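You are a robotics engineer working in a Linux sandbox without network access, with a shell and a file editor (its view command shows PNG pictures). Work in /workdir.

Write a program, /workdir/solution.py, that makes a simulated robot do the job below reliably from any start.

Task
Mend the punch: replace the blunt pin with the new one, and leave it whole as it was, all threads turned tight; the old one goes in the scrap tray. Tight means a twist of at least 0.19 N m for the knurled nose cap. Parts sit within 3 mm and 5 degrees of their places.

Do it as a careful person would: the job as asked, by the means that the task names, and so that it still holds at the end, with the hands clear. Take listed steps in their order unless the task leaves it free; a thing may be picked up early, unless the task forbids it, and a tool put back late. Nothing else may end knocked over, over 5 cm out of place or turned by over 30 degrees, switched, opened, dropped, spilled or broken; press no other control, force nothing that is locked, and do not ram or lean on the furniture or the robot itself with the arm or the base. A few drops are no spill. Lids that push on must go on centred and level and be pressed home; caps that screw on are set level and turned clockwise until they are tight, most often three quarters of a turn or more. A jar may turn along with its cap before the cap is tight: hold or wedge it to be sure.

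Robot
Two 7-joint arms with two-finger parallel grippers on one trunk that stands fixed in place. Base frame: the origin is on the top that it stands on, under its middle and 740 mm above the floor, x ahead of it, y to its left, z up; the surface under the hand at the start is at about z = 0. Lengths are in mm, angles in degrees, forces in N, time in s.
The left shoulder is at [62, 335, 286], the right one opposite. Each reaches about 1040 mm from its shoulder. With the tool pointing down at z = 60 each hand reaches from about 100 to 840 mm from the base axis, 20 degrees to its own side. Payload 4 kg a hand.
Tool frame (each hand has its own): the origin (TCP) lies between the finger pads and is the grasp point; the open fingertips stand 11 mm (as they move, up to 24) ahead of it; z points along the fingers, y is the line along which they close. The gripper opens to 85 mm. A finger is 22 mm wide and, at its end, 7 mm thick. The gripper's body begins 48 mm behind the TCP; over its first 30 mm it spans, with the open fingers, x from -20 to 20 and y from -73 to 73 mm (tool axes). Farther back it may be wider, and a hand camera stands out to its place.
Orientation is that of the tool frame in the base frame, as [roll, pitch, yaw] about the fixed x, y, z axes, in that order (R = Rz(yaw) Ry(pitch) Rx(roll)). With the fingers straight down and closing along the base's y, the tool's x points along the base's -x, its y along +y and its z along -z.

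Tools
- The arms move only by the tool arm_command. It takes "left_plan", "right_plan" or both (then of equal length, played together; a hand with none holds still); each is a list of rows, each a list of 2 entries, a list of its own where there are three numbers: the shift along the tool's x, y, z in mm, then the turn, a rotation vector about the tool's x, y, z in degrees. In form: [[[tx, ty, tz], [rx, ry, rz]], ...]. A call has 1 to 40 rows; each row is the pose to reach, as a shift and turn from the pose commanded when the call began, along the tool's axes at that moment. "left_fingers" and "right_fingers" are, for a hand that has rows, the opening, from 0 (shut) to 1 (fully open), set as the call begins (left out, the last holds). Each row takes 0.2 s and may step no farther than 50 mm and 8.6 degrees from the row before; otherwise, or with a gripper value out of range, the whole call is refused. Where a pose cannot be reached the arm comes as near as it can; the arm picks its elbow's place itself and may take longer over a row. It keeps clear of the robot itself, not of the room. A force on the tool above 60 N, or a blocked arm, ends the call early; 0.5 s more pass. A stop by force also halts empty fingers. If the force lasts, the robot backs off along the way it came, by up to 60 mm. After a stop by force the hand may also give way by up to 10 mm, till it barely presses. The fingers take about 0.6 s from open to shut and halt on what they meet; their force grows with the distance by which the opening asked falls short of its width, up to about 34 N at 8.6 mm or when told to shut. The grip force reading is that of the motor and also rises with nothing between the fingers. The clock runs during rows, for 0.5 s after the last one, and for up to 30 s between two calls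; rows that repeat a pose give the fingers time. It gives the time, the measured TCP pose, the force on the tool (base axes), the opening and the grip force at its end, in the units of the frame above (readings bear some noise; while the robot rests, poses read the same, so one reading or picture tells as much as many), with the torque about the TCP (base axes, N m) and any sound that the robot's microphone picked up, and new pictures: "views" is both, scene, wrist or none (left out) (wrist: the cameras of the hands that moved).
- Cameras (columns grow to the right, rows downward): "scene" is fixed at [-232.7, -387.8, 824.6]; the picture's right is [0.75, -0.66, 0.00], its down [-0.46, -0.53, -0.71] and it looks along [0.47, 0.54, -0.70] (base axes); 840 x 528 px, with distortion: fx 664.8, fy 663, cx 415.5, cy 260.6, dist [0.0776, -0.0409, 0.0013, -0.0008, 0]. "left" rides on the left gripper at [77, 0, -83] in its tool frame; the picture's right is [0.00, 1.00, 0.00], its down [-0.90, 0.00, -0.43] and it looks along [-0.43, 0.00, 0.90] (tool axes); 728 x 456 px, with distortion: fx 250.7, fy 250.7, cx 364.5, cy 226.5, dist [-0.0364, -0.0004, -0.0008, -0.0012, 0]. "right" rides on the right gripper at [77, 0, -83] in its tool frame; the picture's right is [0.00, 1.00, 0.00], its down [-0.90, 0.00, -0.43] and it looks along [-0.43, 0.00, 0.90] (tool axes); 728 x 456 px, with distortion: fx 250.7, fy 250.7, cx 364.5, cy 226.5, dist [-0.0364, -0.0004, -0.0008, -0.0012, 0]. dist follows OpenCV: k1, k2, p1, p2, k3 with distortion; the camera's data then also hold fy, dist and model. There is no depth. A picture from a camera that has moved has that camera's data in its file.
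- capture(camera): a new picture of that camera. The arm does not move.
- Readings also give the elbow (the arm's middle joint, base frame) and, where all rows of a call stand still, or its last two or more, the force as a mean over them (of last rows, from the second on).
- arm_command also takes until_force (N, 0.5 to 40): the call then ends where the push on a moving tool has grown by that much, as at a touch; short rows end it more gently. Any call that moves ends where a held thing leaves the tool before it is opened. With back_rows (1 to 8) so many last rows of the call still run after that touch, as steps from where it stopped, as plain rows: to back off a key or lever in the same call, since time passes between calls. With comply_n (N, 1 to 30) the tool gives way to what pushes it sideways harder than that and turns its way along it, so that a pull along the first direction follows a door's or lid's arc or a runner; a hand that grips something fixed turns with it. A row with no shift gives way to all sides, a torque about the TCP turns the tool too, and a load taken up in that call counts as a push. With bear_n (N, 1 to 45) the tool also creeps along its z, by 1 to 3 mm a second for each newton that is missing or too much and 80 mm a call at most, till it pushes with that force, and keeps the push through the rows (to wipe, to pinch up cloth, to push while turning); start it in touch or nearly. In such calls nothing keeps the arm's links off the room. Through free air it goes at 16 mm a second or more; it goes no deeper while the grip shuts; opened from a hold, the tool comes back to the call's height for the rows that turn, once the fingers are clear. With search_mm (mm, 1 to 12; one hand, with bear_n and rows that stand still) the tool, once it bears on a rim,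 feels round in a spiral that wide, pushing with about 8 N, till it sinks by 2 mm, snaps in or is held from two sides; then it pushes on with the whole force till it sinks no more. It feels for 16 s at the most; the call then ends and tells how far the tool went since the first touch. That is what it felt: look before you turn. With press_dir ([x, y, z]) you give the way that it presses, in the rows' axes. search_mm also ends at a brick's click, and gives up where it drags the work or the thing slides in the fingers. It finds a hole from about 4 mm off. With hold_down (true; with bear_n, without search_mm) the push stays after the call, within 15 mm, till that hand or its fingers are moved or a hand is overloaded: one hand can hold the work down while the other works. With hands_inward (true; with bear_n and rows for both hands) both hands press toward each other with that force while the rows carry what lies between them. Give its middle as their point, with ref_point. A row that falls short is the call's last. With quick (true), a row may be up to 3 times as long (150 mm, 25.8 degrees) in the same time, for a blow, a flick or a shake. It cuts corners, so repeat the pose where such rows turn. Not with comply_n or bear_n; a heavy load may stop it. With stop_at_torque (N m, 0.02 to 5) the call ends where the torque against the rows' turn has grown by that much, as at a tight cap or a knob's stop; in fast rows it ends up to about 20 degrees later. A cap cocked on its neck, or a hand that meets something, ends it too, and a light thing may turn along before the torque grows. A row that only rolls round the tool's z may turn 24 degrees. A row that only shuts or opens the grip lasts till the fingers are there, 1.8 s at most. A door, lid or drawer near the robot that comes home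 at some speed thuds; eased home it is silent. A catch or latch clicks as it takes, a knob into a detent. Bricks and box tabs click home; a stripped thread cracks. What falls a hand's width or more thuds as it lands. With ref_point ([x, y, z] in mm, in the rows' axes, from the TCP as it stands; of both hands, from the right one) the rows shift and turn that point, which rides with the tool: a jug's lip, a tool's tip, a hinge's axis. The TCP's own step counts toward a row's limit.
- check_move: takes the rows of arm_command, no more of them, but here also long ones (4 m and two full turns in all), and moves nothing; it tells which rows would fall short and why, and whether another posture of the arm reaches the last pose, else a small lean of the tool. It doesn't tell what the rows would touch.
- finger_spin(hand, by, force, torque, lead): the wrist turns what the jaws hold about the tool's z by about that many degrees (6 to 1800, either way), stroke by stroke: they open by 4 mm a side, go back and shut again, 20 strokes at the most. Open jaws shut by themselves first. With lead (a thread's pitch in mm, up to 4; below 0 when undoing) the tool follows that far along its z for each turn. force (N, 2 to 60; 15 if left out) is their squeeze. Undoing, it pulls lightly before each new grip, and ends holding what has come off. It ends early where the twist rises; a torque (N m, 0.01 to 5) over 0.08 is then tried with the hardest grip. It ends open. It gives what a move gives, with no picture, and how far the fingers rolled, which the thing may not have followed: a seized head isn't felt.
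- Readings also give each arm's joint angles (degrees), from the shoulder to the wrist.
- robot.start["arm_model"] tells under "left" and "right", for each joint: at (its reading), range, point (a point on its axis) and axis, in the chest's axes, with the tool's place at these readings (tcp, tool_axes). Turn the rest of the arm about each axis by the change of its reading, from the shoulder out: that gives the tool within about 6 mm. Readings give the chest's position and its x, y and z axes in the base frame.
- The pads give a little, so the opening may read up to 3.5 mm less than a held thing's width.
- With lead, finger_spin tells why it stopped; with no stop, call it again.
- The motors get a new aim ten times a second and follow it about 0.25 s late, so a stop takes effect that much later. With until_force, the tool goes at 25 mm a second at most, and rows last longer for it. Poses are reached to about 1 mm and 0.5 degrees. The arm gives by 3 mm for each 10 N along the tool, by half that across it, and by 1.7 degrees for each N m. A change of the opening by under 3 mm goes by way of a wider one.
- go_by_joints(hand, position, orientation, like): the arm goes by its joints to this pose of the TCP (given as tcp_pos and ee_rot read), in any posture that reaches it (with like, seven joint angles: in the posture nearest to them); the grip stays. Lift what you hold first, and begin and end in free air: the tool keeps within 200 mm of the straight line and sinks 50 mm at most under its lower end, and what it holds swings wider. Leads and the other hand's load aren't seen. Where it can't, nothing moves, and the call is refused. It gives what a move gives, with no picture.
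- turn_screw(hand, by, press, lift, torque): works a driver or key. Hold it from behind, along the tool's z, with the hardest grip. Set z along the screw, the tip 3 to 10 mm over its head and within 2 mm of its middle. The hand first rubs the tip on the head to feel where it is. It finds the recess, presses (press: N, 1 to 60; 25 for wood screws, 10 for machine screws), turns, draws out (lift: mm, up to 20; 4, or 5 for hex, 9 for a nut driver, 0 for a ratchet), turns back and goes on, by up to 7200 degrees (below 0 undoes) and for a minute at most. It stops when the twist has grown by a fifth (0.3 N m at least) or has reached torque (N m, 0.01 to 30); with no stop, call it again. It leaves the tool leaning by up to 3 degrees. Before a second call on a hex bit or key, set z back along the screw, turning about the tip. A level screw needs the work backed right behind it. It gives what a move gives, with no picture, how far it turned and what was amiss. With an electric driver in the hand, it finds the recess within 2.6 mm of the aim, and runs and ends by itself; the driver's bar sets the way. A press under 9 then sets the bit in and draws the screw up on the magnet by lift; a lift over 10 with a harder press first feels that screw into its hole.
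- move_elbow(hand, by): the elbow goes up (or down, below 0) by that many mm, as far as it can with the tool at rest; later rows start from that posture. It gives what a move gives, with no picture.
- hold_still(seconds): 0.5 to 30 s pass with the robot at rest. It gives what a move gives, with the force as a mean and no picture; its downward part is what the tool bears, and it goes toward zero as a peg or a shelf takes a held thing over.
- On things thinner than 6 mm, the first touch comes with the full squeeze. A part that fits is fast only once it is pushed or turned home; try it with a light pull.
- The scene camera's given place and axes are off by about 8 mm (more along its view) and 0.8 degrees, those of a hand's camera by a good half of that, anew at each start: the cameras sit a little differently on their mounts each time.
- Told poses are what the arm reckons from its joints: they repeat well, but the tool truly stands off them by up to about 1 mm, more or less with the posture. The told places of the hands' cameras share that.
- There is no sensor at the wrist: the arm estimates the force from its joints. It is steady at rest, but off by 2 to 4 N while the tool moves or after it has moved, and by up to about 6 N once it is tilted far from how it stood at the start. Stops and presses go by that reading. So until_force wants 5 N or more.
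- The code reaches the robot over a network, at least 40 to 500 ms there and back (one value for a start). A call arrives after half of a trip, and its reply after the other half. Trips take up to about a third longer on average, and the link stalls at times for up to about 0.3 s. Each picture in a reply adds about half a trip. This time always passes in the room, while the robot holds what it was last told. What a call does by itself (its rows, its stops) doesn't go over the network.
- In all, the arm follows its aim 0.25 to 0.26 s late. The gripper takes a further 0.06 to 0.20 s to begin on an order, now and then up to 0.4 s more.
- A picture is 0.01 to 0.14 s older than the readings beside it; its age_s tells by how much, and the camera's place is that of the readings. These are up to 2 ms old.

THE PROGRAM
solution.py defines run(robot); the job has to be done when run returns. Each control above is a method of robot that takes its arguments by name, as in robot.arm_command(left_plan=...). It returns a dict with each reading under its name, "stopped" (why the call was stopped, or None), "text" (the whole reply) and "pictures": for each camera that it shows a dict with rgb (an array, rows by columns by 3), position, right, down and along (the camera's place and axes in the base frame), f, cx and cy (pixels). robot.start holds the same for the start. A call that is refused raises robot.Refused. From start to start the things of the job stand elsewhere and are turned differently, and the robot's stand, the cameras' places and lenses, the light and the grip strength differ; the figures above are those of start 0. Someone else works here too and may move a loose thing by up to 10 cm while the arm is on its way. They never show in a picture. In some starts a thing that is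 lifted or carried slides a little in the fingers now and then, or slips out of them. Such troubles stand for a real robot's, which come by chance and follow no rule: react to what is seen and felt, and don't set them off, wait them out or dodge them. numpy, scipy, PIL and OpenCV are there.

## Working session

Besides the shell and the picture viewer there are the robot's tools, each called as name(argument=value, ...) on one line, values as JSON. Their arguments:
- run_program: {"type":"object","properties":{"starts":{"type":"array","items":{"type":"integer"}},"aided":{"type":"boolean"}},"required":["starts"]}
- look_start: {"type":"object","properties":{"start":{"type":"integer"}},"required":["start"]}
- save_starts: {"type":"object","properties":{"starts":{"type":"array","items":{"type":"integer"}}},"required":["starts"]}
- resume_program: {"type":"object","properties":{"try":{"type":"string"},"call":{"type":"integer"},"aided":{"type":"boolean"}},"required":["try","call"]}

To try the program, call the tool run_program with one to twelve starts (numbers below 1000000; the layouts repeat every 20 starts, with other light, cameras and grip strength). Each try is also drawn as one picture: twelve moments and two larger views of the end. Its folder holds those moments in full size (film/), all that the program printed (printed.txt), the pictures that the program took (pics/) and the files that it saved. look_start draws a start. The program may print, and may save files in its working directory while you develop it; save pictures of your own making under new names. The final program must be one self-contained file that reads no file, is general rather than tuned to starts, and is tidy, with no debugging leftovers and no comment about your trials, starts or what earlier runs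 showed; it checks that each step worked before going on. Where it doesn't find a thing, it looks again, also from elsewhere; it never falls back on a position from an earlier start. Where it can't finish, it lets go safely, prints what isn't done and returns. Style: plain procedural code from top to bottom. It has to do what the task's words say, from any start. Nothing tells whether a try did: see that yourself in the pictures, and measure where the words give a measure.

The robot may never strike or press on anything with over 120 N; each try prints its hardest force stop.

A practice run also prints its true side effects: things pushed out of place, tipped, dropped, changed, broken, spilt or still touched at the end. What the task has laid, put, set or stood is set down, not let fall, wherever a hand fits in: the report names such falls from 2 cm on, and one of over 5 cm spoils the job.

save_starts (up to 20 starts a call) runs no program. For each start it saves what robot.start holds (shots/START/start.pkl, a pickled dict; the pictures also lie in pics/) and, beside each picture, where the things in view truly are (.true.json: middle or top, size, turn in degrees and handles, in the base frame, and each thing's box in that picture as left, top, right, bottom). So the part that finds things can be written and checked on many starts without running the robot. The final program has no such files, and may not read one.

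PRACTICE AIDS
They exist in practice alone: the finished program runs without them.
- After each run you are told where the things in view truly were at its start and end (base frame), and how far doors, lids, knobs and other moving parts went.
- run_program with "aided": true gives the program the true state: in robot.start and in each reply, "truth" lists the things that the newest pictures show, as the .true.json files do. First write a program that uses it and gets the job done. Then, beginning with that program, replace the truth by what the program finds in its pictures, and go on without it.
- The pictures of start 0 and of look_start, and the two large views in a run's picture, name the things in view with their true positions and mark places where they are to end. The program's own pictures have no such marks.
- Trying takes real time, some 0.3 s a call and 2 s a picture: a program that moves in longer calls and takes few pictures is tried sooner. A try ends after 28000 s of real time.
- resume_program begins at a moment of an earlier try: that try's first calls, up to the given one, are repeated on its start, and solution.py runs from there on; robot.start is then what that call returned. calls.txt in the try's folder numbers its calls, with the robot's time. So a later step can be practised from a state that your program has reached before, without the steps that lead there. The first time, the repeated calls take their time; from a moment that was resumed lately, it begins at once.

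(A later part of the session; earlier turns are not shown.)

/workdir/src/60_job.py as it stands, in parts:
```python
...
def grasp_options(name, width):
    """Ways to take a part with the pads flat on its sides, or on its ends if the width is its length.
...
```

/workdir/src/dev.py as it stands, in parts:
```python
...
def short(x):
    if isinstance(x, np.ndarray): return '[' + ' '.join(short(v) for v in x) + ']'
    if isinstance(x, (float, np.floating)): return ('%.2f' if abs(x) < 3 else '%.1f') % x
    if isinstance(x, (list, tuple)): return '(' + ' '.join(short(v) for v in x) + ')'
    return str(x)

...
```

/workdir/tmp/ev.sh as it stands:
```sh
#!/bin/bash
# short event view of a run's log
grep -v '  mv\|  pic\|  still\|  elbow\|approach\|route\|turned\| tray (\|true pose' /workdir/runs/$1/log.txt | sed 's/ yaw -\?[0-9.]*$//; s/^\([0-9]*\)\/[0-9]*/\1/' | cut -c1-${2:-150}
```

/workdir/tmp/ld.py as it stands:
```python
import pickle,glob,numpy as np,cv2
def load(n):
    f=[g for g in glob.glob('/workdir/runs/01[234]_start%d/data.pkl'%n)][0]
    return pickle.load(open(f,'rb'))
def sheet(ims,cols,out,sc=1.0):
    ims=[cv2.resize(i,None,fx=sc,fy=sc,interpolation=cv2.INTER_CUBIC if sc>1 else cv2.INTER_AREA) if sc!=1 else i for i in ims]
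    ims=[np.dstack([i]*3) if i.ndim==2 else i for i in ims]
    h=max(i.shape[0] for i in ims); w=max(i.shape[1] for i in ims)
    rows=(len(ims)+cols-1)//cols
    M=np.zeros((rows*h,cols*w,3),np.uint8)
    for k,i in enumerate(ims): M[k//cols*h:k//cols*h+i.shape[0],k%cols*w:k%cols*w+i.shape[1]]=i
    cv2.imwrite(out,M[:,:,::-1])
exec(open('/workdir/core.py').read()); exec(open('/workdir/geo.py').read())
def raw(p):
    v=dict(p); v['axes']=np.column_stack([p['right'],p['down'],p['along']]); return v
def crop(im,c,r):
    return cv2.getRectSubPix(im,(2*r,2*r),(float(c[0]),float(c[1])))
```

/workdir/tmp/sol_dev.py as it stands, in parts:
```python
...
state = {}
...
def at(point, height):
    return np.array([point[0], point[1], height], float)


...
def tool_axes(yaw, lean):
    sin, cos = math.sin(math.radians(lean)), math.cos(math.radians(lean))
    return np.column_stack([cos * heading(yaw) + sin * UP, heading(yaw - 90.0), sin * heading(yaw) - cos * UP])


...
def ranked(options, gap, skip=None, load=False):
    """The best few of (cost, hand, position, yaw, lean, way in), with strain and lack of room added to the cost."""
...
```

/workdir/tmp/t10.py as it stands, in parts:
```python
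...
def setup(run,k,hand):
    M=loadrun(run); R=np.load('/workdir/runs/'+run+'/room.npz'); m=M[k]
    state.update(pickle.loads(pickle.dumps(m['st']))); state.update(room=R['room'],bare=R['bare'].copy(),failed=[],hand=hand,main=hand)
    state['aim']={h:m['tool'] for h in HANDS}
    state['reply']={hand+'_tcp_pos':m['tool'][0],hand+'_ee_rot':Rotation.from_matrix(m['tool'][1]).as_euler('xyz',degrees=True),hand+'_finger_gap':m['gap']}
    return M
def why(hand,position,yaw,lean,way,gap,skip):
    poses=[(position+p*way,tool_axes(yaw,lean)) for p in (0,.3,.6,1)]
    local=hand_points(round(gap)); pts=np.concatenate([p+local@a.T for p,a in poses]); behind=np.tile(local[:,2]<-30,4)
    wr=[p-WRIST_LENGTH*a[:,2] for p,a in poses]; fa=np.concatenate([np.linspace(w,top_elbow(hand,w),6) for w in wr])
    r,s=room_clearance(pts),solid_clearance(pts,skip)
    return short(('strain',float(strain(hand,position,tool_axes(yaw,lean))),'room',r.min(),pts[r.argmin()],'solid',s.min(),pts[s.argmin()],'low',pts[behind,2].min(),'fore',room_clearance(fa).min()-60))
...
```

```bash
cd /workdir && awk -F/ '$1>=420 && $1<=655' runs/028_start83/log.txt | grep -v 'pic\|elbow' | cut -c1-200
```

```text
421/22   mv l [238.4 53.7 178.0] [-106 0] e [0.42 -0.22 -0.17] F [1.70 -0.90 0.80] Tz 0.08 g 85.1 j [23 18 -42 118 16 50 32]  
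423/22   mv l [223.5 58.1 178.0] [-156 0] e [-0.06 0.45 0.20] F [1.40 -0.50 -0.70] Tz 0.16 g 85.1 j [15 20 -55 119 22 51 74]  
423/23   closer new pin (0.78 [240.9 66.3 8.7] [0.99 0.09 -0.10]) TRUE [241.0, 66.0, 9.0] tilt 95 yaw 96.0
423/23 approach left 168.1 [254.0 67.5 27.5] -175.1 15.0
426/23   mv l [278.1 69.5 117.6] [-175 15] e [0.33 0.15 -0.78] F [-0.30 -1.00 -0.30] Tz -0.12 g 85.1 j [3 41 -57 112 26 54 103]  
428/23   mv l [278.2 69.6 117.2] [-175 15] e [-0.03 0.08 -0.29] F [0.20 -0.50 -1.10] Tz -0.11 g 28.5 j [3 41 -57 112 26 54 103] {'left_fingers': 0.32941176470588235} 
428/23 confirm new pin 0.84 [240.9 66.3 8.7] [0.99 0.10 -0.10] shift [0.00 0.00 0.00] TRUE [241.0, 66.0, 9.0] tilt 95 yaw 96.0
428/23   still new pin 0.83 TRUE [241.0, 66.0, 9.0] tilt 95 yaw 96.0
430/23   mv l [277.9 70.2 117.3] [-174 15] e [-0.32 0.51 0.84] F [1.20 -1.50 -1.00] Tz -0.14 g 28.5 j [2 41 -57 113 26 54 102]  
435/23   mv l [254.0 67.7 27.5] [-174 15] e [-0.20 -0.01 0.11] F [0.10 -1.00 -0.80] Tz 0.00 g 28.5 j [11 49 -46 119 36 38 94] {'until_force': 7.0} 
437/23   mv l [254.0 67.7 27.5] [-174 15] e [-0.20 -0.01 -0.49] F [0.40 -0.60 0.60] Tz 0.01 g 11.8 j [12 49 -46 120 36 38 94] {'left_fingers': 0.0} 
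438/23   mv l [254.0 67.7 35.5] [-174 15] e [0.10 0.19 -0.19] F [0.50 0.40 -2.10] Tz -0.05 g 11.8 j [11 48 -48 119 35 39 94]  
441/23   mv l [276.4 70.0 119.7] [-174 15] e [0.17 -0.13 0.83] F [0.00 0.30 -0.60] Tz -0.10 g 0.00 j [2 41 -58 112 26 54 102]  (stopped in row 5 (left hand): the held thing left the tool; the commande
442/23 DROPPED new pin [263.6 68.6 101.5]
444/23   mv l [276.6 69.9 120.5] [-174 15] e [0.00 0.00 -0.10] F [0.00 -0.10 -0.40] Tz -0.10 g 85.1 j [2 41 -58 112 26 54 102] {'left_fingers': 1.0} 
444/23 route ([277.2 83.2 178.0] 47.1 0.00) hort: row 10, 11, 12, 13, 14 (row 10: joint 6, 7 at its end (1 is at the shoulder); shor
444/23 route ([281.4 77.7 178.0] 27.1 0.00) hort: row 11, 12, 13, 14 (row 11: joint 6, 7 at its end (1 is at the shoulder); short by
444/23 route ([271.3 87.0 178.0] 67.1 0.00) hort: row 11, 12, 13 (row 11: joint 6, 7 at its end (1 is at the shoulder); short by 1.0
444/23 route ([277.2 83.2 215.0] 47.1 0.00) hort: row 10, 11, 12, 13, 14 (row 10: joint 6, 7 at its end (1 is at the shoulder); shor
444/23 route ([281.4 77.7 215.0] 27.1 0.00) hort: row 11, 12, 13, 14 (row 11: joint 6, 7 at its end (1 is at the shoulder); short by
444/23 route ([271.3 87.0 215.0] 67.1 0.00) hort: row 11, 12, 13 (row 11: joint 6, 7 at its end (1 is at the shoulder); short by 3.0
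444/23 route ([277.2 83.2 270.0] 47.1 0.00) hort: row 10, 11, 12, 13, 14 (row 10: joint 6, 7 at its end (1 is at the shoulder); shor
444/23 route ([281.4 77.7 270.0] 27.1 0.00) hort: row 11, 12, 13, 14 (row 11: joint 6, 7 at its end (1 is at the shoulder); short by
444/23 route ([271.3 87.0 270.0] 67.1 0.00) hort: row 11, 12, 13 (row 11: joint 6, 7 at its end (1 is at the shoulder); short by 2.0
444/23 route ([277.2 83.2 340.0] 47.1 0.00) hort: row 10, 11, 12, 13, 14 (row 10: joint 6, 7 at its end (1 is at the shoulder); shor
449/23   mv l [276.6 69.9 220.0] [-174 15] e [-0.60 1.00 0.50] F [1.10 -0.50 -1.60] Tz 0.02 g 85.1 j [-5 32 -67 104 17 69 107]  
451/23   mv l [276.6 69.9 350.0] [-174 0] e [-1.40 0.00 0.50] F [0.90 -0.40 -1.00] Tz -0.14 g 85.1 j [-11 14 -75 94 13 83 109]  
458/23 approach left 59.4 [277.2 83.2 178.0] 47.1 0.00
461/23   mv l [277.2 83.2 178.0] [47 0] e [-0.27 0.98 -0.80] F [1.20 -0.20 -0.60] Tz 0.05 g 85.1 j [43 13 -7 119 3 48 -98]  
461/23 approach left 59.4 [275.6 52.6 178.0] -52.9 0.00
464/23   mv l [276.3 68.2 177.8] [-3 0] e [0.37 0.03 -0.40] F [0.40 0.00 0.10] Tz 0.10 g 85.1 j [37 15 -17 116 6 50 -54]  
466/23   mv l [275.6 52.6 178.0] [-53 0] e [-0.63 0.48 -0.80] F [1.70 -0.40 -0.30] Tz 0.08 g 85.1 j [30 18 -28 114 11 50 -11]  
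466/24 approach left 59.4 [245.8 59.5 178.0] -152.9 0.00
469/24   mv l [260.5 56.2 177.8] [-103 0] e [0.46 -0.26 0.50] F [1.00 -0.20 -0.10] Tz 0.18 g 85.1 j [22 19 -40 116 16 51 32]  
472/24   mv l [245.8 59.5 178.0] [-153 0] e [-0.16 0.04 -0.10] F [0.70 -0.40 -1.20] Tz -0.06 g 85.1 j [14 21 -53 118 22 52 74]  
472/24 SEARCH new pin [263.6 68.6 0.00] (37 38 39) ((258.0 67.0 9.0) 95 95.0)
472/26 sighting new pin (0.81 [258.0 66.6 8.7] [0.99 0.09 -0.10]) TRUE [258.0, 67.0, 9.0] tilt 95 yaw 95.0
472/26 approach left 168.1 [265.9 67.4 25.5] -174.6 0.00
476/26   mv l [265.9 67.4 115.5] [-175 0] e [-0.33 0.34 -0.34] F [0.30 0.70 -0.20] Tz 0.02 g 85.1 j [14 31 -51 122 36 44 86]  
478/26   mv l [265.8 67.5 115.4] [-175 0] e [-0.16 -0.03 0.23] F [-0.70 -0.20 -0.50] Tz 0.01 g 27.8 j [14 31 -51 122 36 44 86] {'left_fingers': 0.32941176470588235} 
478/26 confirm new pin 0.90 [257.1 66.9 8.7] [0.99 0.09 -0.10] shift [-0.90 0.30 0.00] TRUE [258.0, 67.0, 9.0] tilt 95 yaw 95.0
478/26   still new pin 0.89 TRUE [258.0, 67.0, 9.0] tilt 95 yaw 95.0
480/26   mv l [265.0 67.7 115.4] [-175 0] e [-0.23 0.54 0.03] F [-0.70 0.20 0.40] Tz -0.07 g 27.8 j [14 31 -51 122 36 44 86]  
485/26   mv l [265.0 67.7 25.5] [-175 0] e [0.17 0.64 -0.26] F [1.10 -0.40 -0.10] Tz -0.04 g 27.8 j [26 40 -35 127 52 29 71] {'until_force': 7.0} 
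487/26   mv l [265.0 67.7 25.5] [-175 0] e [0.27 0.54 -0.06] F [1.10 0.10 0.50] Tz -0.02 g 11.8 j [26 40 -35 127 52 29 71] {'left_fingers': 0.0} 
488/26   mv l [265.0 67.7 33.5] [-175 0] e [0.07 0.44 -0.16] F [-0.10 -1.10 -2.10] Tz 0.01 g 11.8 j [25 39 -37 127 50 30 73]  
490/26   mv l [265.0 67.7 117.3] [-175 0] e [0.67 0.24 0.33] F [0.80 0.10 -1.60] Tz -0.03 g 11.8 j [14 30 -52 122 35 44 86]  
490/29 route ([273.9 50.4 119.7] 45.0 -5.6) hort: row 10, 11, 12, 13, 14 (row 10: joint 6, 7 at its end (1 is at the shoulder); shor
490/29 approach left 50.2 [233.2 59.7 27.7] -135.0 -5.6
495/29   mv l [265.0 67.7 119.7] [-175 0] e [0.47 0.24 0.19] F [0.60 0.70 -1.50] Tz -0.08 g 11.8 j [14 30 -52 122 35 44 86]  
497/29   mv l [233.2 59.7 119.7] [-135 -6] e [0.33 -0.27 0.29] F [0.70 -0.30 -1.40] Tz 0.23 g 11.8 j [33 25 -38 122 30 44 43]  
497/29   still cap 1.41 TRUE [379.0, -45.0, 29.0] tilt 0 yaw -45.0
502/29   mv l [233.2 59.7 39.7] [-135 -6] e [0.53 0.53 -0.21] F [1.00 -0.20 -0.20] Tz -0.01 g 11.8 j [43 35 -27 127 44 30 30] {'until_force': 7.0} 
505/29   mv l [233.2 59.7 19.7] [-135 -6] e [0.43 0.63 8.3] F [0.20 -0.30 1.00] Tz -0.07 g 11.8 j [44 37 -24 128 46 28 28] {'until_force': 6} (stopped in row 9 (left hand): the force on the tool chang
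508/29   mv l [233.6 60.3 28.0] [-135 -6] e [0.00 -0.10 0.00] F [0.10 -0.40 0.40] Tz 0.01 g 27.8 j [44 37 -24 128 46 28 28] {'left_fingers': 0.32941176470588235} 
510/29   mv l [227.6 53.6 116.6] [-135 -6] e [-1.06 0.30 0.66] F [1.00 0.60 -0.20] Tz 0.02 g 27.8 j [35 26 -38 123 31 43 40]  
510/30 confirm new pin 0.90 [228.6 57.4 8.7] [0.72 0.69 -0.10] shift [-0.30 1.70 0.00] TRUE [229.0, 58.0, 9.0] tilt 95 yaw 136.0
510/30 approach left 168.4 [234.4 62.9 25.5] -136.0 0.00
512/30   mv l [234.4 62.9 116.5] [-136 0] e [-0.26 0.31 0.07] F [0.30 0.90 -0.30] Tz 0.23 g 27.8 j [25 25 -42 125 27 39 51]  
514/30   mv l [234.2 63.0 116.6] [-136 0] e [-0.13 0.06 -0.06] F [0.20 0.70 0.30] Tz 0.16 g 27.8 j [25 25 -42 125 27 39 51] {'left_fingers': 0.32941176470588235} 
514/30 confirm new pin 0.92 [228.3 57.4 8.7] [0.70 0.70 -0.10] shift [-0.30 0.00 0.00] TRUE [229.0, 58.0, 9.0] tilt 95 yaw 136.0
514/30   still cap 1.40 TRUE [379.0, -45.0, 29.0] tilt 0 yaw -45.0
514/30   still new pin 0.91 TRUE [229.0, 58.0, 9.0] tilt 95 yaw 136.0
515/30   mv l [234.0 63.0 116.6] [-135 0] e [0.14 0.21 -0.26] F [-0.10 -0.70 -0.40] Tz 0.00 g 27.8 j [25 25 -41 125 27 39 50]  
521/30   mv l [234.0 63.0 25.5] [-135 0] e [-0.06 -0.19 -0.36] F [1.00 -0.10 -0.70] Tz 0.14 g 27.8 j [39 36 -24 130 43 22 36] {'until_force': 7.0} 
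522/30   mv l [234.0 63.0 25.5] [-135 0] e [0.14 -0.19 -0.16] F [1.30 -0.30 -0.30] Tz 0.19 g 11.5 j [39 36 -24 130 43 22 36] {'left_fingers': 0.0} 
524/30   mv l [234.0 63.0 33.5] [-135 0] e [0.14 -0.39 -0.36] F [0.80 0.20 -1.00] Tz 0.01 g 11.5 j [37 36 -26 130 41 23 37]  
526/30   mv l [234.0 63.0 117.2] [-135 0] e [-0.46 -0.49 0.32] F [1.00 -0.30 -2.20] Tz 0.03 g 11.5 j [25 25 -42 125 27 39 50]  
526/33 approach left 49.0 [232.9 59.4 27.6] -135.0 -5.6
530/33   mv l [234.0 63.0 119.6] [-135 0] e [-0.66 -0.39 -0.27] F [0.70 -0.30 -1.40] Tz -0.24 g 11.5 j [25 25 -42 125 26 40 50]  
531/33   mv l [232.9 59.4 119.6] [-135 -6] e [0.61 0.40 0.43] F [0.80 -0.90 -1.60] Tz 0.05 g 11.5 j [33 25 -38 123 30 43 42]  
531/33   still cap 1.40 TRUE [379.0, -45.0, 29.0] tilt 0 yaw -45.0
537/33   mv l [232.9 59.4 39.6] [-135 -6] e [-0.69 -0.20 0.13] F [0.60 -1.30 0.00] Tz 0.09 g 11.5 j [43 35 -26 128 44 30 29] {'until_force': 7.0} 
539/33   mv l [232.9 59.4 19.6] [-135 -5] e [0.51 -0.40 8.2] F [1.50 0.10 0.50] Tz 0.07 g 11.5 j [45 37 -24 128 47 27 27] {'until_force': 6} (stopped in row 8 (left hand): the force on the tool change
542/33   mv l [233.4 59.0 27.8] [-135 -5] e [0.00 -0.10 -0.10] F [1.40 -0.60 -0.80] Tz 0.03 g 27.8 j [45 37 -24 128 47 27 27] {'left_fingers': 0.32941176470588235} 
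544/33   mv l [227.1 53.4 116.6] [-135 -6] e [-0.65 0.01 -0.08] F [1.90 0.90 0.00] Tz -0.06 g 27.8 j [35 26 -38 123 31 43 41]  
544/33 confirm new pin 0.90 [230.1 54.4 8.7] [0.69 0.72 -0.10] shift [1.00 0.00 0.00] TRUE [231.0, 56.0, 9.0] tilt 95 yaw 136.0
544/33 approach left 168.0 [235.6 60.2 25.5] -133.9 0.00
546/33   mv l [235.6 60.2 116.5] [-134 0] e [-1.38 -0.75 -0.27] F [-0.30 -0.60 -1.00] Tz 0.07 g 27.8 j [26 26 -41 124 27 40 48]  
548/33   mv l [234.9 59.8 116.3] [-134 0] e [-0.09 0.02 -0.03] F [-0.70 -0.90 -0.80] Tz 0.02 g 27.8 j [26 26 -41 124 27 40 49] {'left_fingers': 0.32941176470588235} 
548/34 confirm new pin 0.93 [230.1 55.0 8.7] [0.70 0.70 -0.10] shift [0.00 0.60 0.00] TRUE [231.0, 56.0, 9.0] tilt 95 yaw 136.0
548/34   still cap 1.42 TRUE [379.0, -45.0, 29.0] tilt 0 yaw -45.0
548/34   still new pin 0.93 TRUE [231.0, 56.0, 9.0] tilt 95 yaw 136.0
549/34   mv l [235.7 60.7 116.3] [-135 0] e [0.22 -0.16 -0.03] F [-0.10 -0.70 -0.80] Tz -0.03 g 27.8 j [25 26 -42 124 27 40 50]  
555/34   mv l [235.7 60.7 25.5] [-135 0] e [-0.38 0.84 -0.26] F [0.30 0.30 -0.40] Tz -0.12 g 27.8 j [38 37 -25 129 43 23 36] {'until_force': 7.0} 
556/34   mv l [235.7 60.7 25.5] [-135 0] e [0.12 0.34 0.14] F [0.20 -0.40 -0.60] Tz -0.05 g 11.5 j [38 37 -25 129 43 23 36] {'left_fingers': 0.0} 
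558/34   mv l [235.7 60.7 33.5] [-135 0] e [0.32 0.04 -0.06] F [1.40 -0.70 -0.50] Tz 0.04 g 11.5 j [37 36 -27 129 41 24 37]  
559/34   mv l [235.7 60.7 117.3] [-135 0] e [-0.38 0.14 0.71] F [0.70 -0.40 -0.60] Tz -0.12 g 0.00 j [25 25 -42 124 27 40 50]  
559/34 DROPPED new pin [229.4 55.0 101.5]
561/34   mv l [235.7 60.7 117.3] [-135 0] e [-0.38 0.24 0.01] F [1.10 -0.50 -1.00] Tz -0.02 g 85.1 j [25 26 -42 124 27 40 50] {'left_fingers': 1.0} 
561/34 approach left 59.4 [244.5 68.1 178.0] 40.9 0.00
565/34   mv l [240.1 64.4 147.6] [-47 0] e [-0.40 -0.06 0.26] F [0.60 -0.10 -0.20] Tz -0.17 g 85.1 j [38 17 -21 122 9 42 -18]  
568/34   mv l [244.5 68.1 178.0] [40 0] e [-0.03 -0.66 0.10] F [1.10 -0.80 0.30] Tz -0.29 g 85.1 j [51 12 -4 120 1 48 -97]  
568/34 approach left 59.4 [239.7 37.8 178.0] -59.1 0.00
571/34   mv l [242.1 52.8 178.0] [-9 0] e [-0.09 0.24 -0.22] F [1.40 -0.10 -0.90] Tz -0.04 g 85.1 j [46 14 -13 118 5 49 -52]  
574/34   mv l [239.7 37.8 178.0] [-60 0] e [-0.17 0.10 -0.50] F [0.20 0.40 -0.90] Tz 0.00 g 85.1 j [39 16 -24 116 9 50 -8]  
574/34 approach left 59.4 [210.7 47.8 178.0] -159.1 0.00
578/34   mv l [210.7 47.8 178.0] [-159 0] e [-0.02 -0.04 -0.40] F [0.60 0.20 0.00] Tz -0.04 g 85.1 j [23 18 -48 119 18 50 78]  
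578/34 SEARCH new pin [229.4 55.0 0.00] (47 48 49) ((268.0 96.0 9.0) 95 134.0)
578/36 sighting new pin (0.86 [267.5 95.1 8.7] [0.76 0.64 -0.10]) TRUE [268.0, 96.0, 9.0] tilt 95 yaw 134.0
578/36 approach left 169.8 [273.6 100.3 25.5] -140.0 0.00
583/36   mv l [273.6 100.3 115.5] [-140 0] e [0.58 0.95 0.56] F [1.70 -0.90 0.20] Tz -0.05 g 85.1 j [18 24 -37 125 23 38 69]  
585/36   mv l [273.9 100.7 115.8] [-140 0] e [-0.01 0.17 0.48] F [1.40 -0.60 0.70] Tz -0.02 g 27.8 j [18 24 -37 126 23 38 69] {'left_fingers': 0.32941176470588235} 
585/36 confirm new pin 0.98 [266.9 95.1 8.7] [0.76 0.64 -0.10] shift [-0.60 0.00 0.00] TRUE [268.0, 96.0, 9.0] tilt 95 yaw 134.0
585/36   still cap 1.44 TRUE [379.0, -45.0, 29.0] tilt 0 yaw -45.0
585/36   still new pin 0.97 TRUE [268.0, 96.0, 9.0] tilt 95 yaw 134.0
586/36   mv l [273.0 100.3 115.8] [-140 0] e [-0.02 0.15 0.58] F [1.10 -0.90 1.00] Tz 0.00 g 27.8 j [18 24 -37 126 23 38 68]  
592/36   mv l [273.0 100.3 25.5] [-140 0] e [0.08 -0.05 -0.26] F [0.90 0.80 0.80] Tz -0.03 g 27.8 j [31 36 -21 131 38 20 55] {'until_force': 7.0} 
594/36   mv l [273.0 100.3 25.5] [-140 0] e [0.28 0.05 -0.06] F [1.40 0.00 1.30] Tz 0.01 g 11.5 j [31 36 -21 131 38 20 55] {'left_fingers': 0.0} 
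595/36   mv l [273.0 100.3 33.5] [-140 0] e [0.08 0.25 -0.46] F [1.70 0.10 -0.20] Tz 0.04 g 11.5 j [30 34 -23 130 37 22 56]  
597/36   mv l [273.0 100.3 117.3] [-140 0] e [0.38 0.05 0.32] F [1.50 -0.60 -1.80] Tz 0.13 g 11.5 j [18 24 -38 125 23 38 68]  
597/40 approach left 49.1 [233.0 59.5 27.7] -135.0 -5.6
601/40   mv l [273.0 100.3 119.7] [-140 0] e [-0.02 0.05 0.01] F [0.00 -1.30 -1.50] Tz 0.08 g 11.5 j [17 23 -38 125 23 39 68]  
603/40   mv l [233.0 59.5 119.7] [-135 -6] e [0.18 -0.73 -0.39] F [1.00 -0.30 -0.90] Tz 0.08 g 11.5 j [38 24 -33 123 28 43 46]  
603/40   still cap 1.36 TRUE [379.0, -45.0, 29.0] tilt 0 yaw -45.0
608/40   mv l [233.0 59.5 39.7] [-135 -6] e [-0.02 0.67 -0.29] F [0.90 -0.40 -1.10] Tz 0.00 g 11.5 j [46 34 -22 127 40 29 33] {'until_force': 7.0} 
610/40   mv l [233.0 59.5 19.7] [-135 -6] e [0.18 0.87 8.3] F [0.20 0.30 0.20] Tz -0.13 g 11.5 j [48 36 -20 128 42 26 31] {'until_force': 6} (stopped in row 8 (left hand): the force on the tool change
614/40   mv l [233.2 60.4 28.0] [-135 -6] e [0.00 -0.10 -0.10] F [-0.20 -0.40 -0.30] Tz -0.16 g 27.8 j [48 36 -20 128 42 26 31] {'left_fingers': 0.32941176470588235} 
615/40   mv l [226.9 53.5 116.7] [-135 -6] e [-0.82 -0.10 0.83] F [0.10 -0.10 -0.30] Tz -0.18 g 27.8 j [39 24 -33 123 28 42 43]  
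615/40 confirm new pin 0.86 [229.3 56.2 8.7] [0.71 0.70 -0.10] shift [0.60 0.30 0.00] TRUE [230.0, 57.0, 9.0] tilt 95 yaw 138.0
615/40 approach left 168.2 [235.0 61.8 25.5] -135.2 0.00
617/40   mv l [235.0 61.8 116.6] [-135 0] e [0.03 -0.25 -0.16] F [0.70 -0.10 0.20] Tz 0.00 g 27.8 j [28 24 -37 125 23 38 54]  
619/40   mv l [235.0 61.7 116.5] [-135 0] e [0.02 0.18 -0.18] F [0.20 0.00 0.00] Tz 0.05 g 27.8 j [28 24 -37 125 23 38 54] {'left_fingers': 0.32941176470588235} 
619/40 confirm new pin 0.87 [229.3 56.5 8.7] [0.71 0.70 -0.10] shift [0.00 0.30 0.00] TRUE [230.0, 57.0, 9.0] tilt 95 yaw 138.0
619/40   still cap 1.38 TRUE [379.0, -45.0, 29.0] tilt 0 yaw -45.0
619/40   still new pin 0.87 TRUE [230.0, 57.0, 9.0] tilt 95 yaw 138.0
620/40   mv l [235.0 62.1 116.5] [-135 0] e [0.03 -0.25 -0.18] F [0.30 0.30 -0.10] Tz -0.04 g 27.8 j [28 24 -37 125 23 38 54]  
626/40   mv l [235.0 62.1 25.5] [-135 0] e [-0.57 0.15 -0.06] F [1.30 -1.50 0.00] Tz 0.22 g 27.8 j [41 36 -21 130 38 20 41] {'until_force': 7.0} 
628/40   mv l [235.0 62.1 25.5] [-135 0] e [-0.07 -0.25 0.34] F [1.70 -0.30 0.10] Tz -0.07 g 11.5 j [41 36 -21 130 38 20 41] {'left_fingers': 0.0} 
629/40   mv l [235.0 62.1 33.5] [-135 0] e [-0.37 -0.35 -0.26] F [0.70 -0.30 -1.00] Tz 0.02 g 11.5 j [40 35 -23 130 37 22 42]  
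631/40   mv l [235.0 62.1 117.5] [-135 0] e [0.03 0.05 0.48] F [1.50 -0.30 -0.20] Tz 0.03 g 11.5 j [28 24 -38 124 24 38 54]  
631/44 approach left 49.0 [232.8 59.3 27.9] -135.0 -5.5
636/44   mv l [235.0 62.1 119.9] [-135 0] e [-0.47 0.15 0.84] F [1.30 -1.10 -1.30] Tz -0.02 g 11.5 j [27 24 -38 124 23 39 54]  
637/44   mv l [232.8 59.3 119.9] [-135 -6] e [0.52 -0.39 0.44] F [1.40 -0.30 -0.40] Tz -0.19 g 11.5 j [36 24 -34 123 28 43 46]  
637/44   still cap 1.41 TRUE [379.0, -45.0, 29.0] tilt 0 yaw -45.0
642/44   mv l [232.8 59.3 39.9] [-135 -5] e [-0.18 0.61 -0.36] F [0.20 -0.70 -0.30] Tz 0.14 g 11.5 j [45 34 -23 128 41 28 33] {'until_force': 7.0} 
645/44   mv l [232.8 59.3 19.9] [-135 -6] e [-0.48 -0.39 8.2] F [0.90 0.30 0.40] Tz -0.17 g 11.5 j [47 36 -21 128 43 26 31] {'until_force': 6} (stopped in row 8 (left hand): the force on the tool chan
648/44   mv l [232.3 58.9 28.1] [-135 -6] e [0.60 0.60 -0.10] F [0.30 -1.50 -0.60] Tz -0.08 g 27.8 j [47 36 -21 128 43 26 31] {'left_fingers': 0.32941176470588235} 
650/44   mv l [226.3 52.9 116.5] [-135 -6] e [0.53 1.11 -0.08] F [2.00 -0.50 -0.70] Tz 0.02 g 27.8 j [37 25 -34 123 28 42 44]  
650/44 confirm new pin 0.89 [229.4 55.2 8.7] [0.71 0.70 -0.10] shift [1.30 0.70 0.00] TRUE [230.0, 56.0, 9.0] tilt 95 yaw 138.0
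650/44 approach left 168.1 [235.1 60.9 25.5] -135.1 0.00
652/44   mv l [235.1 60.9 116.5] [-135 0] e [0.13 0.84 -0.28] F [1.30 -0.10 -0.80] Tz 0.05 g 27.8 j [28 24 -38 124 24 38 53]  
653/44   mv l [235.1 61.3 116.3] [-135 0] e [0.17 0.52 -0.24] F [1.00 0.30 -0.20] Tz -0.03 g 27.8 j [28 24 -38 124 24 38 53] {'left_fingers': 0.32941176470588235} 
653/44 confirm new pin 0.92 [229.4 54.9 8.7] [0.71 0.70 -0.10] shift [0.00 -0.30 0.00] TRUE [230.0, 56.0, 9.0] tilt 95 yaw 138.0
653/44   still cap 1.43 TRUE [379.0, -45.0, 29.0] tilt 0 yaw -45.0
653/44   still new pin 0.91 TRUE [230.0, 56.0, 9.0] tilt 95 yaw 138.0
655/44   mv l [235.1 60.6 116.3] [-135 0] e [0.33 0.04 0.16] F [0.80 0.00 0.10] Tz 0.11 g 27.8 j [28 24 -38 124 24 38 53]  
```

View /workdir/runs/028_start83/film.png

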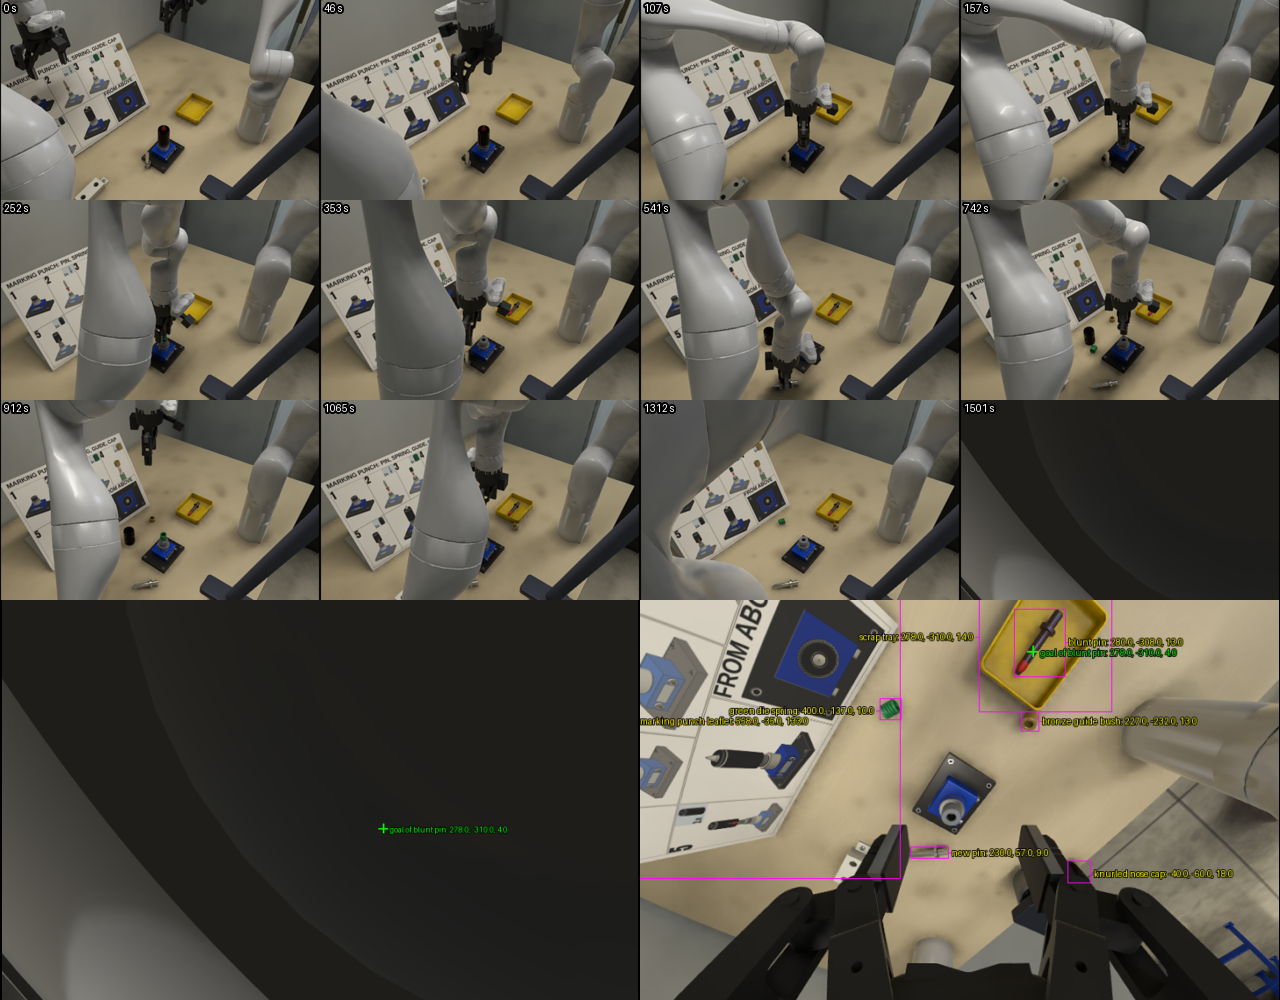

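```bash
cd /workdir && cat tmp/t10.py; cat tmp/rl.py; cat tmp/t12.py; cat tmp/ed.py
```

```text
exec(open('/workdir/tmp/rl.py').read())
def setup(run,k,hand):
    M=loadrun(run); R=np.load('/workdir/runs/'+run+'/room.npz'); m=M[k]
    state.update(pickle.loads(pickle.dumps(m['st']))); state.update(room=R['room'],bare=R['bare'].copy(),failed=[],hand=hand,main=hand)
    state['aim']={h:m['tool'] for h in HANDS}
    state['reply']={hand+'_tcp_pos':m['tool'][0],hand+'_ee_rot':Rotation.from_matrix(m['tool'][1]).as_euler('xyz',degrees=True),hand+'_finger_gap':m['gap']}
    return M
def why(hand,position,yaw,lean,way,gap,skip):
    poses=[(position+p*way,tool_axes(yaw,lean)) for p in (0,.3,.6,1)]
    local=hand_points(round(gap)); pts=np.concatenate([p+local@a.T for p,a in poses]); behind=np.tile(local[:,2]<-30,4)
    wr=[p-WRIST_LENGTH*a[:,2] for p,a in poses]; fa=np.concatenate([np.linspace(w,top_elbow(hand,w),6) for w in wr])
    r,s=room_clearance(pts),solid_clearance(pts,skip)
    return short(('strain',float(strain(hand,position,tool_axes(yaw,lean))),'room',r.min(),pts[r.argmin()],'solid',s.min(),pts[s.argmin()],'low',pts[behind,2].min(),'fore',room_clearance(fa).min()-60))
if __name__=='__main__':
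    M=setup('023_start40',49,'left')
    print(short(list(state['poses'].items())),short(state['punch']),short(state['tray']))
    for o in sorted(grasp_options('spring',21.),key=lambda o:o[0])[:12]:
        print(short(o[:5]),why(*o[1:],37.,'spring'))
import pickle,glob,sys,numpy as np,cv2
sys.path.insert(0,'/workdir/tmp')
from ld import sheet,crop
exec(open('/workdir/solution.py').read())
DEV['on']=False
def loadrun(r):
    d=glob.glob('/workdir/runs/'+r)[0]
    M=pickle.load(open(d+'/meta.pkl','rb'))
    fs=[f for f in sorted(glob.glob(d+'/pics/*.png'),key=lambda f:int(f.split('/')[-1].split('_')[0])) if not f.split('/')[-1].startswith('000')]
    for m,f in zip(M,fs[-len(M):]):
        m['file']=f; m['st']['hue']=M[-1]['st']['hue']; m['st']['mount']=M[-1]['st']['mount']
    return M
def getview(m):
    state.update(m['st']); v=dict(m); v.setdefault("load",[]); v['rgb']=cv2.imread(m['file'])[:,:,::-1].copy(); return read_view(v)
def draw(v,name,foot,axis,sc=1,im=None,col=(0,255,0)):
    if im is None: im=cv2.resize(v['rgb'],None,fx=sc,fy=sc,interpolation=cv2.INTER_CUBIC)
    for p in project(v,outline(name,foot,axis,v['position'])[0]):
        cv2.circle(im,(int(round((p[0]+.5)*sc-.5)),int(round((p[1]+.5)*sc-.5))),0 if sc<3 else 1,col,-1)
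    return im
def tpose(m,name):
    t=m['truth'].get(TRUE[name]); return t
exec(open('/workdir/tmp/t10.py').read().split("if __name__")[0])
def hold(name,position,yaw,lean,width):
    axes=tool_axes(yaw,lean); middle,axis=state['poses'].pop(name)
    axis = unit(axes.T @ axis * ([1.0, 0.0, 1.0] if width == PARTS[name]["width"] else [0.0, 1.0, 0.0]))
    if (tool_axes(0.0, upright_lean(name, axis)) @ axis)[2] < -0.5: axis=-axis
    state['held'],state['width']=(name, axes.T @ (middle - position) * [1.0, 0.0, 1.0], axis), width
    state['aim'][state['hand']]=(position+90*UP,axes)
if __name__=='__main__':
  for run,k,name,pos,yaw,lean in (('023_start40',50,'spring',[378.2,189.8,27.3],-60,0),('023_start59',38,'new pin',[223.4,233.6,27.9],-15,-25),('023_start40',52,'bush',[270.5,41.6,29.3],3,0)):
    setup(run,k,'left'); hold(name,np.array(pos),yaw,lean,PARTS[name]['width'])
    print(name,short(state['held']),upright_lean(name,state['held'][2]),level_lean(name,state['held'][2]),len(list(parking_spots())))
    t0=time.time(); O=ranked(parking_options(),state["width"]+16); print(len(O),time.time()-t0)
    for o in O[:4]: print(short(o[:5]),why(*o[1:],state['width']+16,None))
import re
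def sub(f,a,b,n=1):
    f='/workdir/src/'+f; s=open(f).read(); assert s.count(a)>=1,('missing',a[:60]); assert n==0 or s.count(a)==n,('count',s.count(a),a[:60]); open(f,'w').write(s.replace(a,b))
def func(f,name,new):
    f='/workdir/src/'+f; s=open(f).read()
    m=re.search(r'^(@[^\n]*\n)?def %s\(.*?(?=^\S|\Z)'%name,s,re.S|re.M) 
    i=s.index('def %s('%name); j=s.index('\n',i)
    k=re.search(r'^\S',s[j:],re.M); e=j+k.start() if k else len(s)
    open(f,'w').write(s[:i]+(new.strip('\n')+'\n\n\n' if new.strip() else '')+s[e:])
```

```bash
cd /workdir && bash tmp/ev.sh 028_start86 170 | sed -n '10,75p'; echo; echo ------; bash tmp/ev.sh 028_start87 170 | sed -n '10,90p'
```

```text
244 confirm spring 1.23 [353.2 178.3 11.0] [0.00 0.00 1.00] shift [1.00 -0.60 0.00] TRUE [353.0, 179.0, 11.0] tilt 0
244 ===== scrap the old pin
278 in tray 0.84 ([227.1 -158.5 12.7] [0.03 1.00 -0.10]) TRUE [228.0, -157.0, 13.0] tilt 95
278 ===== fit the new pin
283 confirm new pin 0.95 [154.1 11.9 40.0] [0.00 0.00 1.00] shift [0.00 0.30 0.00] TRUE [155.0, 12.0, 40.0] tilt 0
298 INJECTED perch new pin [2.43 0.99 0.00]
298 DROPPED new pin [204.2 80.5 121.6]
314 SEARCH new pin [204.2 80.5 0.00] (26 27 28) ((203.0 80.0 97.0) 0 -159.0)
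314 on punch new pin 0.59 1.00 TRUE [203.0, 80.0, 97.0] tilt 0
314 ===== fit the spring
319 confirm spring 1.21 [351.1 178.3 11.0] [0.00 0.00 1.00] shift [-2.10 0.00 0.00] TRUE [353.0, 179.0, 11.0] tilt 0
335 INJECTED perch spring [5.1 2.86 0.00]
335 DROPPED spring [207.7 82.9 153.7]
352 SEARCH spring [207.7 82.9 0.00] (31 32 33) ((631.0 282.0 10.0) 90 34.0)
352 on punch spring -0.08 -3.0 TRUE [631.0, 282.0, 10.0] tilt 90
352 askew spring 0.06 [203.0 71.5 46.5] [-0.01 1.00 0.00] TRUE [631.0, 282.0, 10.0] tilt 90
379 SEARCH spring [202.3 309.4 0.00] (34 35 36) ((631.0 282.0 10.0) 90 34.0)
397 SEARCH spring [202.3 -150.6 0.00] (37 38 39) None
423 SEARCH spring [432.3 79.4 0.00] (40 41 42) ((631.0 282.0 10.0) 90 34.0)
447 SEARCH spring [365.0 242.1 0.00] (43 44 45) ((631.0 282.0 10.0) 90 34.0)
466 SEARCH spring [365.0 -83.2 0.00] (46 47 48) None
510 calibrate right 6 ([-0.08 1.77 2.41 -0.14 0.12 -0.59] [203.8 80.0 0.00] 90.3) TRUE [327.0, 55.0, 29.0] tilt 0
521 SEARCH spring [39.7 242.1 0.00] () None
548 SEARCH spring [39.7 -83.2 0.00] (56 57 58) ((631.0 282.0 10.0) 90 34.0)
578 SEARCH spring [202.3 539.4 0.00] (59 60 61) ((631.0 282.0 10.0) 90 34.0)
615 SEARCH spring [202.3 -380.6 0.00] (62 63 64) None
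633 SEARCH spring [662.3 79.4 0.00] () None
647 SEARCH spring [527.6 404.7 0.00] (65 66 67) ((631.0 282.0 10.0) 90 34.0)
682 SEARCH spring [527.6 -245.8 0.00] (68 69 70) ((631.0 282.0 10.0) 90 34.0)
682 STUCK the spring isn't in sight
686 ===== fit the bush
712 confirm bush 1.22 [376.8 -71.6 8.0] [0.00 0.00 1.00] shift [-1.20 0.00 0.00] TRUE [378.0, -71.0, 8.0] tilt 0
729 INJECTED perch bush [2.18 3.6 0.00]
729 DROPPED bush [204.8 83.8 150.9]
749 SEARCH bush [204.8 83.8 0.00] (73 74 75) ((203.0 82.0 131.0) 16 -84.0)
749 on punch bush 0.68 19.5 TRUE [203.0, 82.0, 131.0] tilt 16
775 fit bush [1.48 0.01 3.4]
778 on punch bush -0.03 -3.0 TRUE [203.0, 80.0, 88.0] tilt 0
798 SEARCH bush [202.3 79.4 0.00] (78 79 80) ((203.0 80.0 88.0) 0 -90.0)
798 on punch bush -0.10 -3.0 TRUE [203.0, 80.0, 88.0] tilt 0
798 askew bush 0.12 [201.9 89.6 44.0] [0.00 0.00 1.00] TRUE [203.0, 80.0, 88.0] tilt 0
798 sighting bush (0.39 [192.7 54.4 47.0] [0.10 1.00 0.00]) TRUE [203.0, 80.0, 88.0] tilt 0
798 sighting bush (0.39 [192.6 54.9 47.0] [-0.09 -1.00 0.00]) TRUE [203.0, 80.0, 88.0] tilt 0
826 SEARCH bush [202.3 309.4 0.00] (81 82 83) ((203.0 80.0 88.0) 0 -90.0)
845 SEARCH bush [202.3 -150.6 0.00] (84 85 86) ((203.0 80.0 88.0) 0 -90.0)
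871 SEARCH bush [432.3 79.4 0.00] (87 88 89) ((203.0 80.0 88.0) 0 -90.0)
895 SEARCH bush [365.0 242.1 0.00] (90 91 92) ((203.0 80.0 88.0) 0 -90.0)
914 SEARCH bush [365.0 -83.2 0.00] (93 94 95) ((203.0 80.0 88.0) 0 -90.0)
914 sighting bush (0.48 [265.7 -213.9 15.0] [-1.00 0.00 0.00]) TRUE [203.0, 80.0, 88.0] tilt 0
914 sighting bush (0.48 [266.0 -213.9 15.0] [1.00 -0.00 0.00]) TRUE [203.0, 80.0, 88.0] tilt 0
938 SEARCH bush [39.7 242.1 0.00] () None
965 SEARCH bush [39.7 -83.2 0.00] (97 98 99) ((203.0 80.0 88.0) 0 -90.0)
994 SEARCH bush [202.3 539.4 0.00] (100 101 102) ((203.0 80.0 88.0) 0 -90.0)
1023 SEARCH bush [202.3 -380.6 0.00] (103 104 105) ((203.0 80.0 88.0) 0 -90.0)
1023 sighting bush (0.41 [256.2 -131.0 16.9] [-0.07 0.61 0.79]) 
1041 SEARCH bush [662.3 79.4 0.00] () None
1054 SEARCH bush [527.6 404.7 0.00] (106 107 108) ((203.0 80.0 88.0) 0 -90.0)
1086 SEARCH bush [527.6 -245.8 0.00] (109 110 111) ((203.0 80.0 88.0) 0 -90.0)
1086 STUCK the bush isn't in sight
1090 ===== fit the cap
1113 confirm cap -0.18 [320.6 44.3 29.0] [0.00 0.00 1.00] shift [-6.0 -9.0 0.00] TRUE [371.0, 99.0, 29.0] tilt 0
1138 SEARCH cap [326.6 53.3 0.00] (113 114 115) ((371.0 99.0 29.0) 0 0.00)
1138 sighting cap (1.06 [370.6 98.9 29.0] [0.00 0.00 1.00]) TRUE [371.0, 99.0, 29.0] tilt 0
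1143 confirm cap 0.92 [369.4 98.6 29.0] [0.00 0.00 1.00] shift [-1.20 -0.30 0.00] TRUE [371.0, 99.0, 29.0] tilt 0
1160 INJECTED perch cap [-10.6 -2.57 0.00]
1160 DROPPED cap [192.3 76.9 172.1]

------
267 confirm spring 1.32 [377.8 280.2 11.0] [0.00 0.00 1.00] shift [0.40 0.70 0.00] TRUE [378.0, 280.0, 11.0] tilt 0
267 ===== scrap the old pin
304 in tray 0.87 ([217.7 -110.0 12.7] [-0.25 -0.96 -0.10]) TRUE [218.0, -111.0, 13.0] tilt 95
304 ===== fit the new pin
310 confirm new pin 1.08 [286.1 201.8 40.0] [0.00 0.00 1.00] shift [0.30 0.30 0.00] TRUE [286.0, 201.0, 40.0] tilt 0
327 INJECTED perch new pin [2.47 1.07 0.00]
327 DROPPED new pin [205.5 130.5 122.3]
340 SEARCH new pin [205.5 130.5 0.00] (26 27 28) ((203.0 130.0 97.0) 0 -105.0)
340 on punch new pin 0.69 1.00 TRUE [203.0, 130.0, 97.0] tilt 0
340 ===== fit the spring
346 confirm spring 1.22 [376.3 278.7 11.0] [0.00 0.00 1.00] shift [-1.50 -1.50 0.00] TRUE [378.0, 280.0, 11.0] tilt 0
371 fit spring [0.25 -1.35 0.00]
374 on punch spring 0.79 -0.50 TRUE [203.0, 131.0, 91.0] tilt 0
374 ===== fit the bush
382 confirm bush 1.40 [401.4 -71.2 8.0] [0.00 0.00 1.00] shift [-1.20 -0.30 0.00] TRUE [402.0, -71.0, 8.0] tilt 0
401 INJECTED perch bush [3.0 1.29 0.00]
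401 DROPPED bush [205.9 131.4 149.6]
420 SEARCH bush [205.9 131.4 0.00] (34 35 36) ((204.0 132.0 132.0) 19 -132.0)
420 on punch bush 0.51 20.0 TRUE [204.0, 132.0, 132.0] tilt 19
460 fit bush [0.30 -4.7 15.5]
482 confirm bush 1.33 [353.5 203.9 8.0] [0.00 0.00 1.00] shift [0.70 1.70 0.00] TRUE [354.0, 204.0, 8.0] tilt 0
484 confirm bush 1.34 [353.2 203.9 8.0] [0.00 0.00 1.00] shift [-0.30 0.00 0.00] TRUE [354.0, 204.0, 8.0] tilt 0
506 fit bush [0.00 0.00 -6.0]
508 on punch bush 0.10 -1.50 TRUE [204.0, 131.0, 83.0] tilt 0
528 SEARCH bush [202.6 129.8 0.00] (43 44 45) ((204.0 131.0 83.0) 0 -119.0)
528 on punch bush -0.08 -3.0 TRUE [204.0, 131.0, 83.0] tilt 0
528 askew bush 0.18 [199.0 121.4 44.0] [0.00 0.00 1.00] TRUE [204.0, 131.0, 83.0] tilt 0
528 sighting bush (0.57 [240.6 152.4 23.0] [1.00 0.04 0.00]) TRUE [204.0, 131.0, 83.0] tilt 0
528 sighting bush (0.55 [241.0 143.7 23.0] [-1.00 -0.04 0.00]) TRUE [204.0, 131.0, 83.0] tilt 0
560 SEARCH bush [202.6 359.8 0.00] (46 47 48) ((204.0 131.0 83.0) 0 -119.0)
579 SEARCH bush [202.6 -100.2 0.00] (49 50 51) ((204.0 131.0 83.0) 0 -119.0)
579 sighting bush (0.51 [265.1 -161.9 25.7] [0.78 -0.01 0.62]) TRUE [204.0, 131.0, 83.0] tilt 0
608   closer bush (0.00 [265.1 -161.9 25.7] [0.78 -0.01 0.62]) TRUE [204.0, 131.0, 83.0] tilt 0
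639 SEARCH bush [432.6 129.8 0.00] (55 56 57) ((204.0 131.0 83.0) 0 -119.0)
665 SEARCH bush [365.2 292.4 0.00] (58 59 60) ((204.0 131.0 83.0) 0 -119.0)
686 SEARCH bush [365.2 -32.9 0.00] (61 62 63) ((204.0 131.0 83.0) 0 -119.0)
736 calibrate right 6 ([-1.88 -1.51 -0.43 -0.09 0.25 0.20] [203.9 129.3 0.00] 90.0) TRUE [328.0, 78.0, 29.0] tilt 0
736 SEARCH bush [39.9 292.4 0.00] () None
764 SEARCH bush [39.9 -32.9 0.00] (71 72) ((204.0 131.0 83.0) 0 -119.0)
797 SEARCH bush [202.6 589.8 0.00] (73 74 75) ((204.0 131.0 83.0) 0 -119.0)
844 SEARCH bush [202.6 -330.2 0.00] (77 78 79) None
844 sighting bush (0.39 [196.9 -30.5 18.4] [-0.02 -0.72 -0.69]) 
860 SEARCH bush [662.6 129.8 0.00] () None
881 SEARCH bush [527.8 455.0 0.00] (80 81 82) ((204.0 131.0 83.0) 0 -119.0)
914 SEARCH bush [527.8 -195.5 0.00] (83 84 85) ((204.0 131.0 83.0) 0 -119.0)
914 STUCK the bush can't be reached
919 ===== fit the cap
944 confirm cap 1.01 [326.5 77.4 29.0] [0.00 0.00 1.00] shift [-1.50 -1.20 0.00] TRUE [328.0, 78.0, 29.0] tilt 0
962 INJECTED perch cap [3.6 3.2 0.00]
962 DROPPED cap [205.9 133.4 172.4]
982 SEARCH cap [205.9 133.4 0.00] (88 89 90) ((203.0 130.0 100.0) 0 93.0)
982 on punch cap 1.15 -1.00 TRUE [203.0, 130.0, 100.0] tilt 0
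```

```bash
cd /workdir && grep -n ' pic ' runs/028_start83/log.txt | sed -n 38,48p; cat > tmp/t13.py <<'E'
exec(open('/workdir/tmp/t10.py').read().split("if __name__")[0])
M=setup('028_start83',44,'left')
print(short(list(state['poses'].items())),short(state['punch']),short(state['tray']))
O=grasp_options('new pin',12.)
for o in sorted(O,key=lambda o:o[0])[:14]:
    print(short(o[:5]),why(*o[1:],28.,'new pin'))
print()
for o in ranked(O,28.,'new pin'): print(short(o[:5]))
state['poses'].pop('new pin')
for yaw,lean in ((45,-25),(225,45)):
    o=('left',at((228.5,55),32.),yaw,lean,-90*tool_axes(yaw,lean)[:,2])
    print(why(*o,28.,None))
E
python tmp/t13.py
```

```text
277:461/23   pic 37
281:466/24   pic 38
285:472/24   pic 39
291:478/26   pic 40
303:497/29   pic 41 new pin believed [228.8 54.9 102.8] TRUE [230.0, 56.0, 102.0] tilt 90 yaw 135.0
309:510/29   pic 42
314:514/30   pic 43
326:531/33   pic 44 new pin believed [229.2 55.4 102.9] TRUE [230.0, 56.0, 103.0] tilt 90 yaw 135.0
332:544/33   pic 45
337:548/33   pic 46
351:568/34   pic 47
((cap ([378.9 -46.9 29.0] [0.00 0.00 1.00])) (bush ([377.9 -170.0 8.0] [0.00 0.00 1.00])) (spring ([402.9 54.4 11.0] [0.00 0.00 1.00])) (old pin ([280.1 -310.8 14.4] [0.05 0.99 0.14]))) ([253.5 -70.0 0.00] 89.9) ([279.0 -311.0 0.00] 90.0)Traceback (most recent call last):
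  File "/workdir/tmp/t13.py", line 4, in <module>
    O=grasp_options('new pin',12.)
  File "<string>", line 1061, in grasp_options
KeyError: 'new pin'
```

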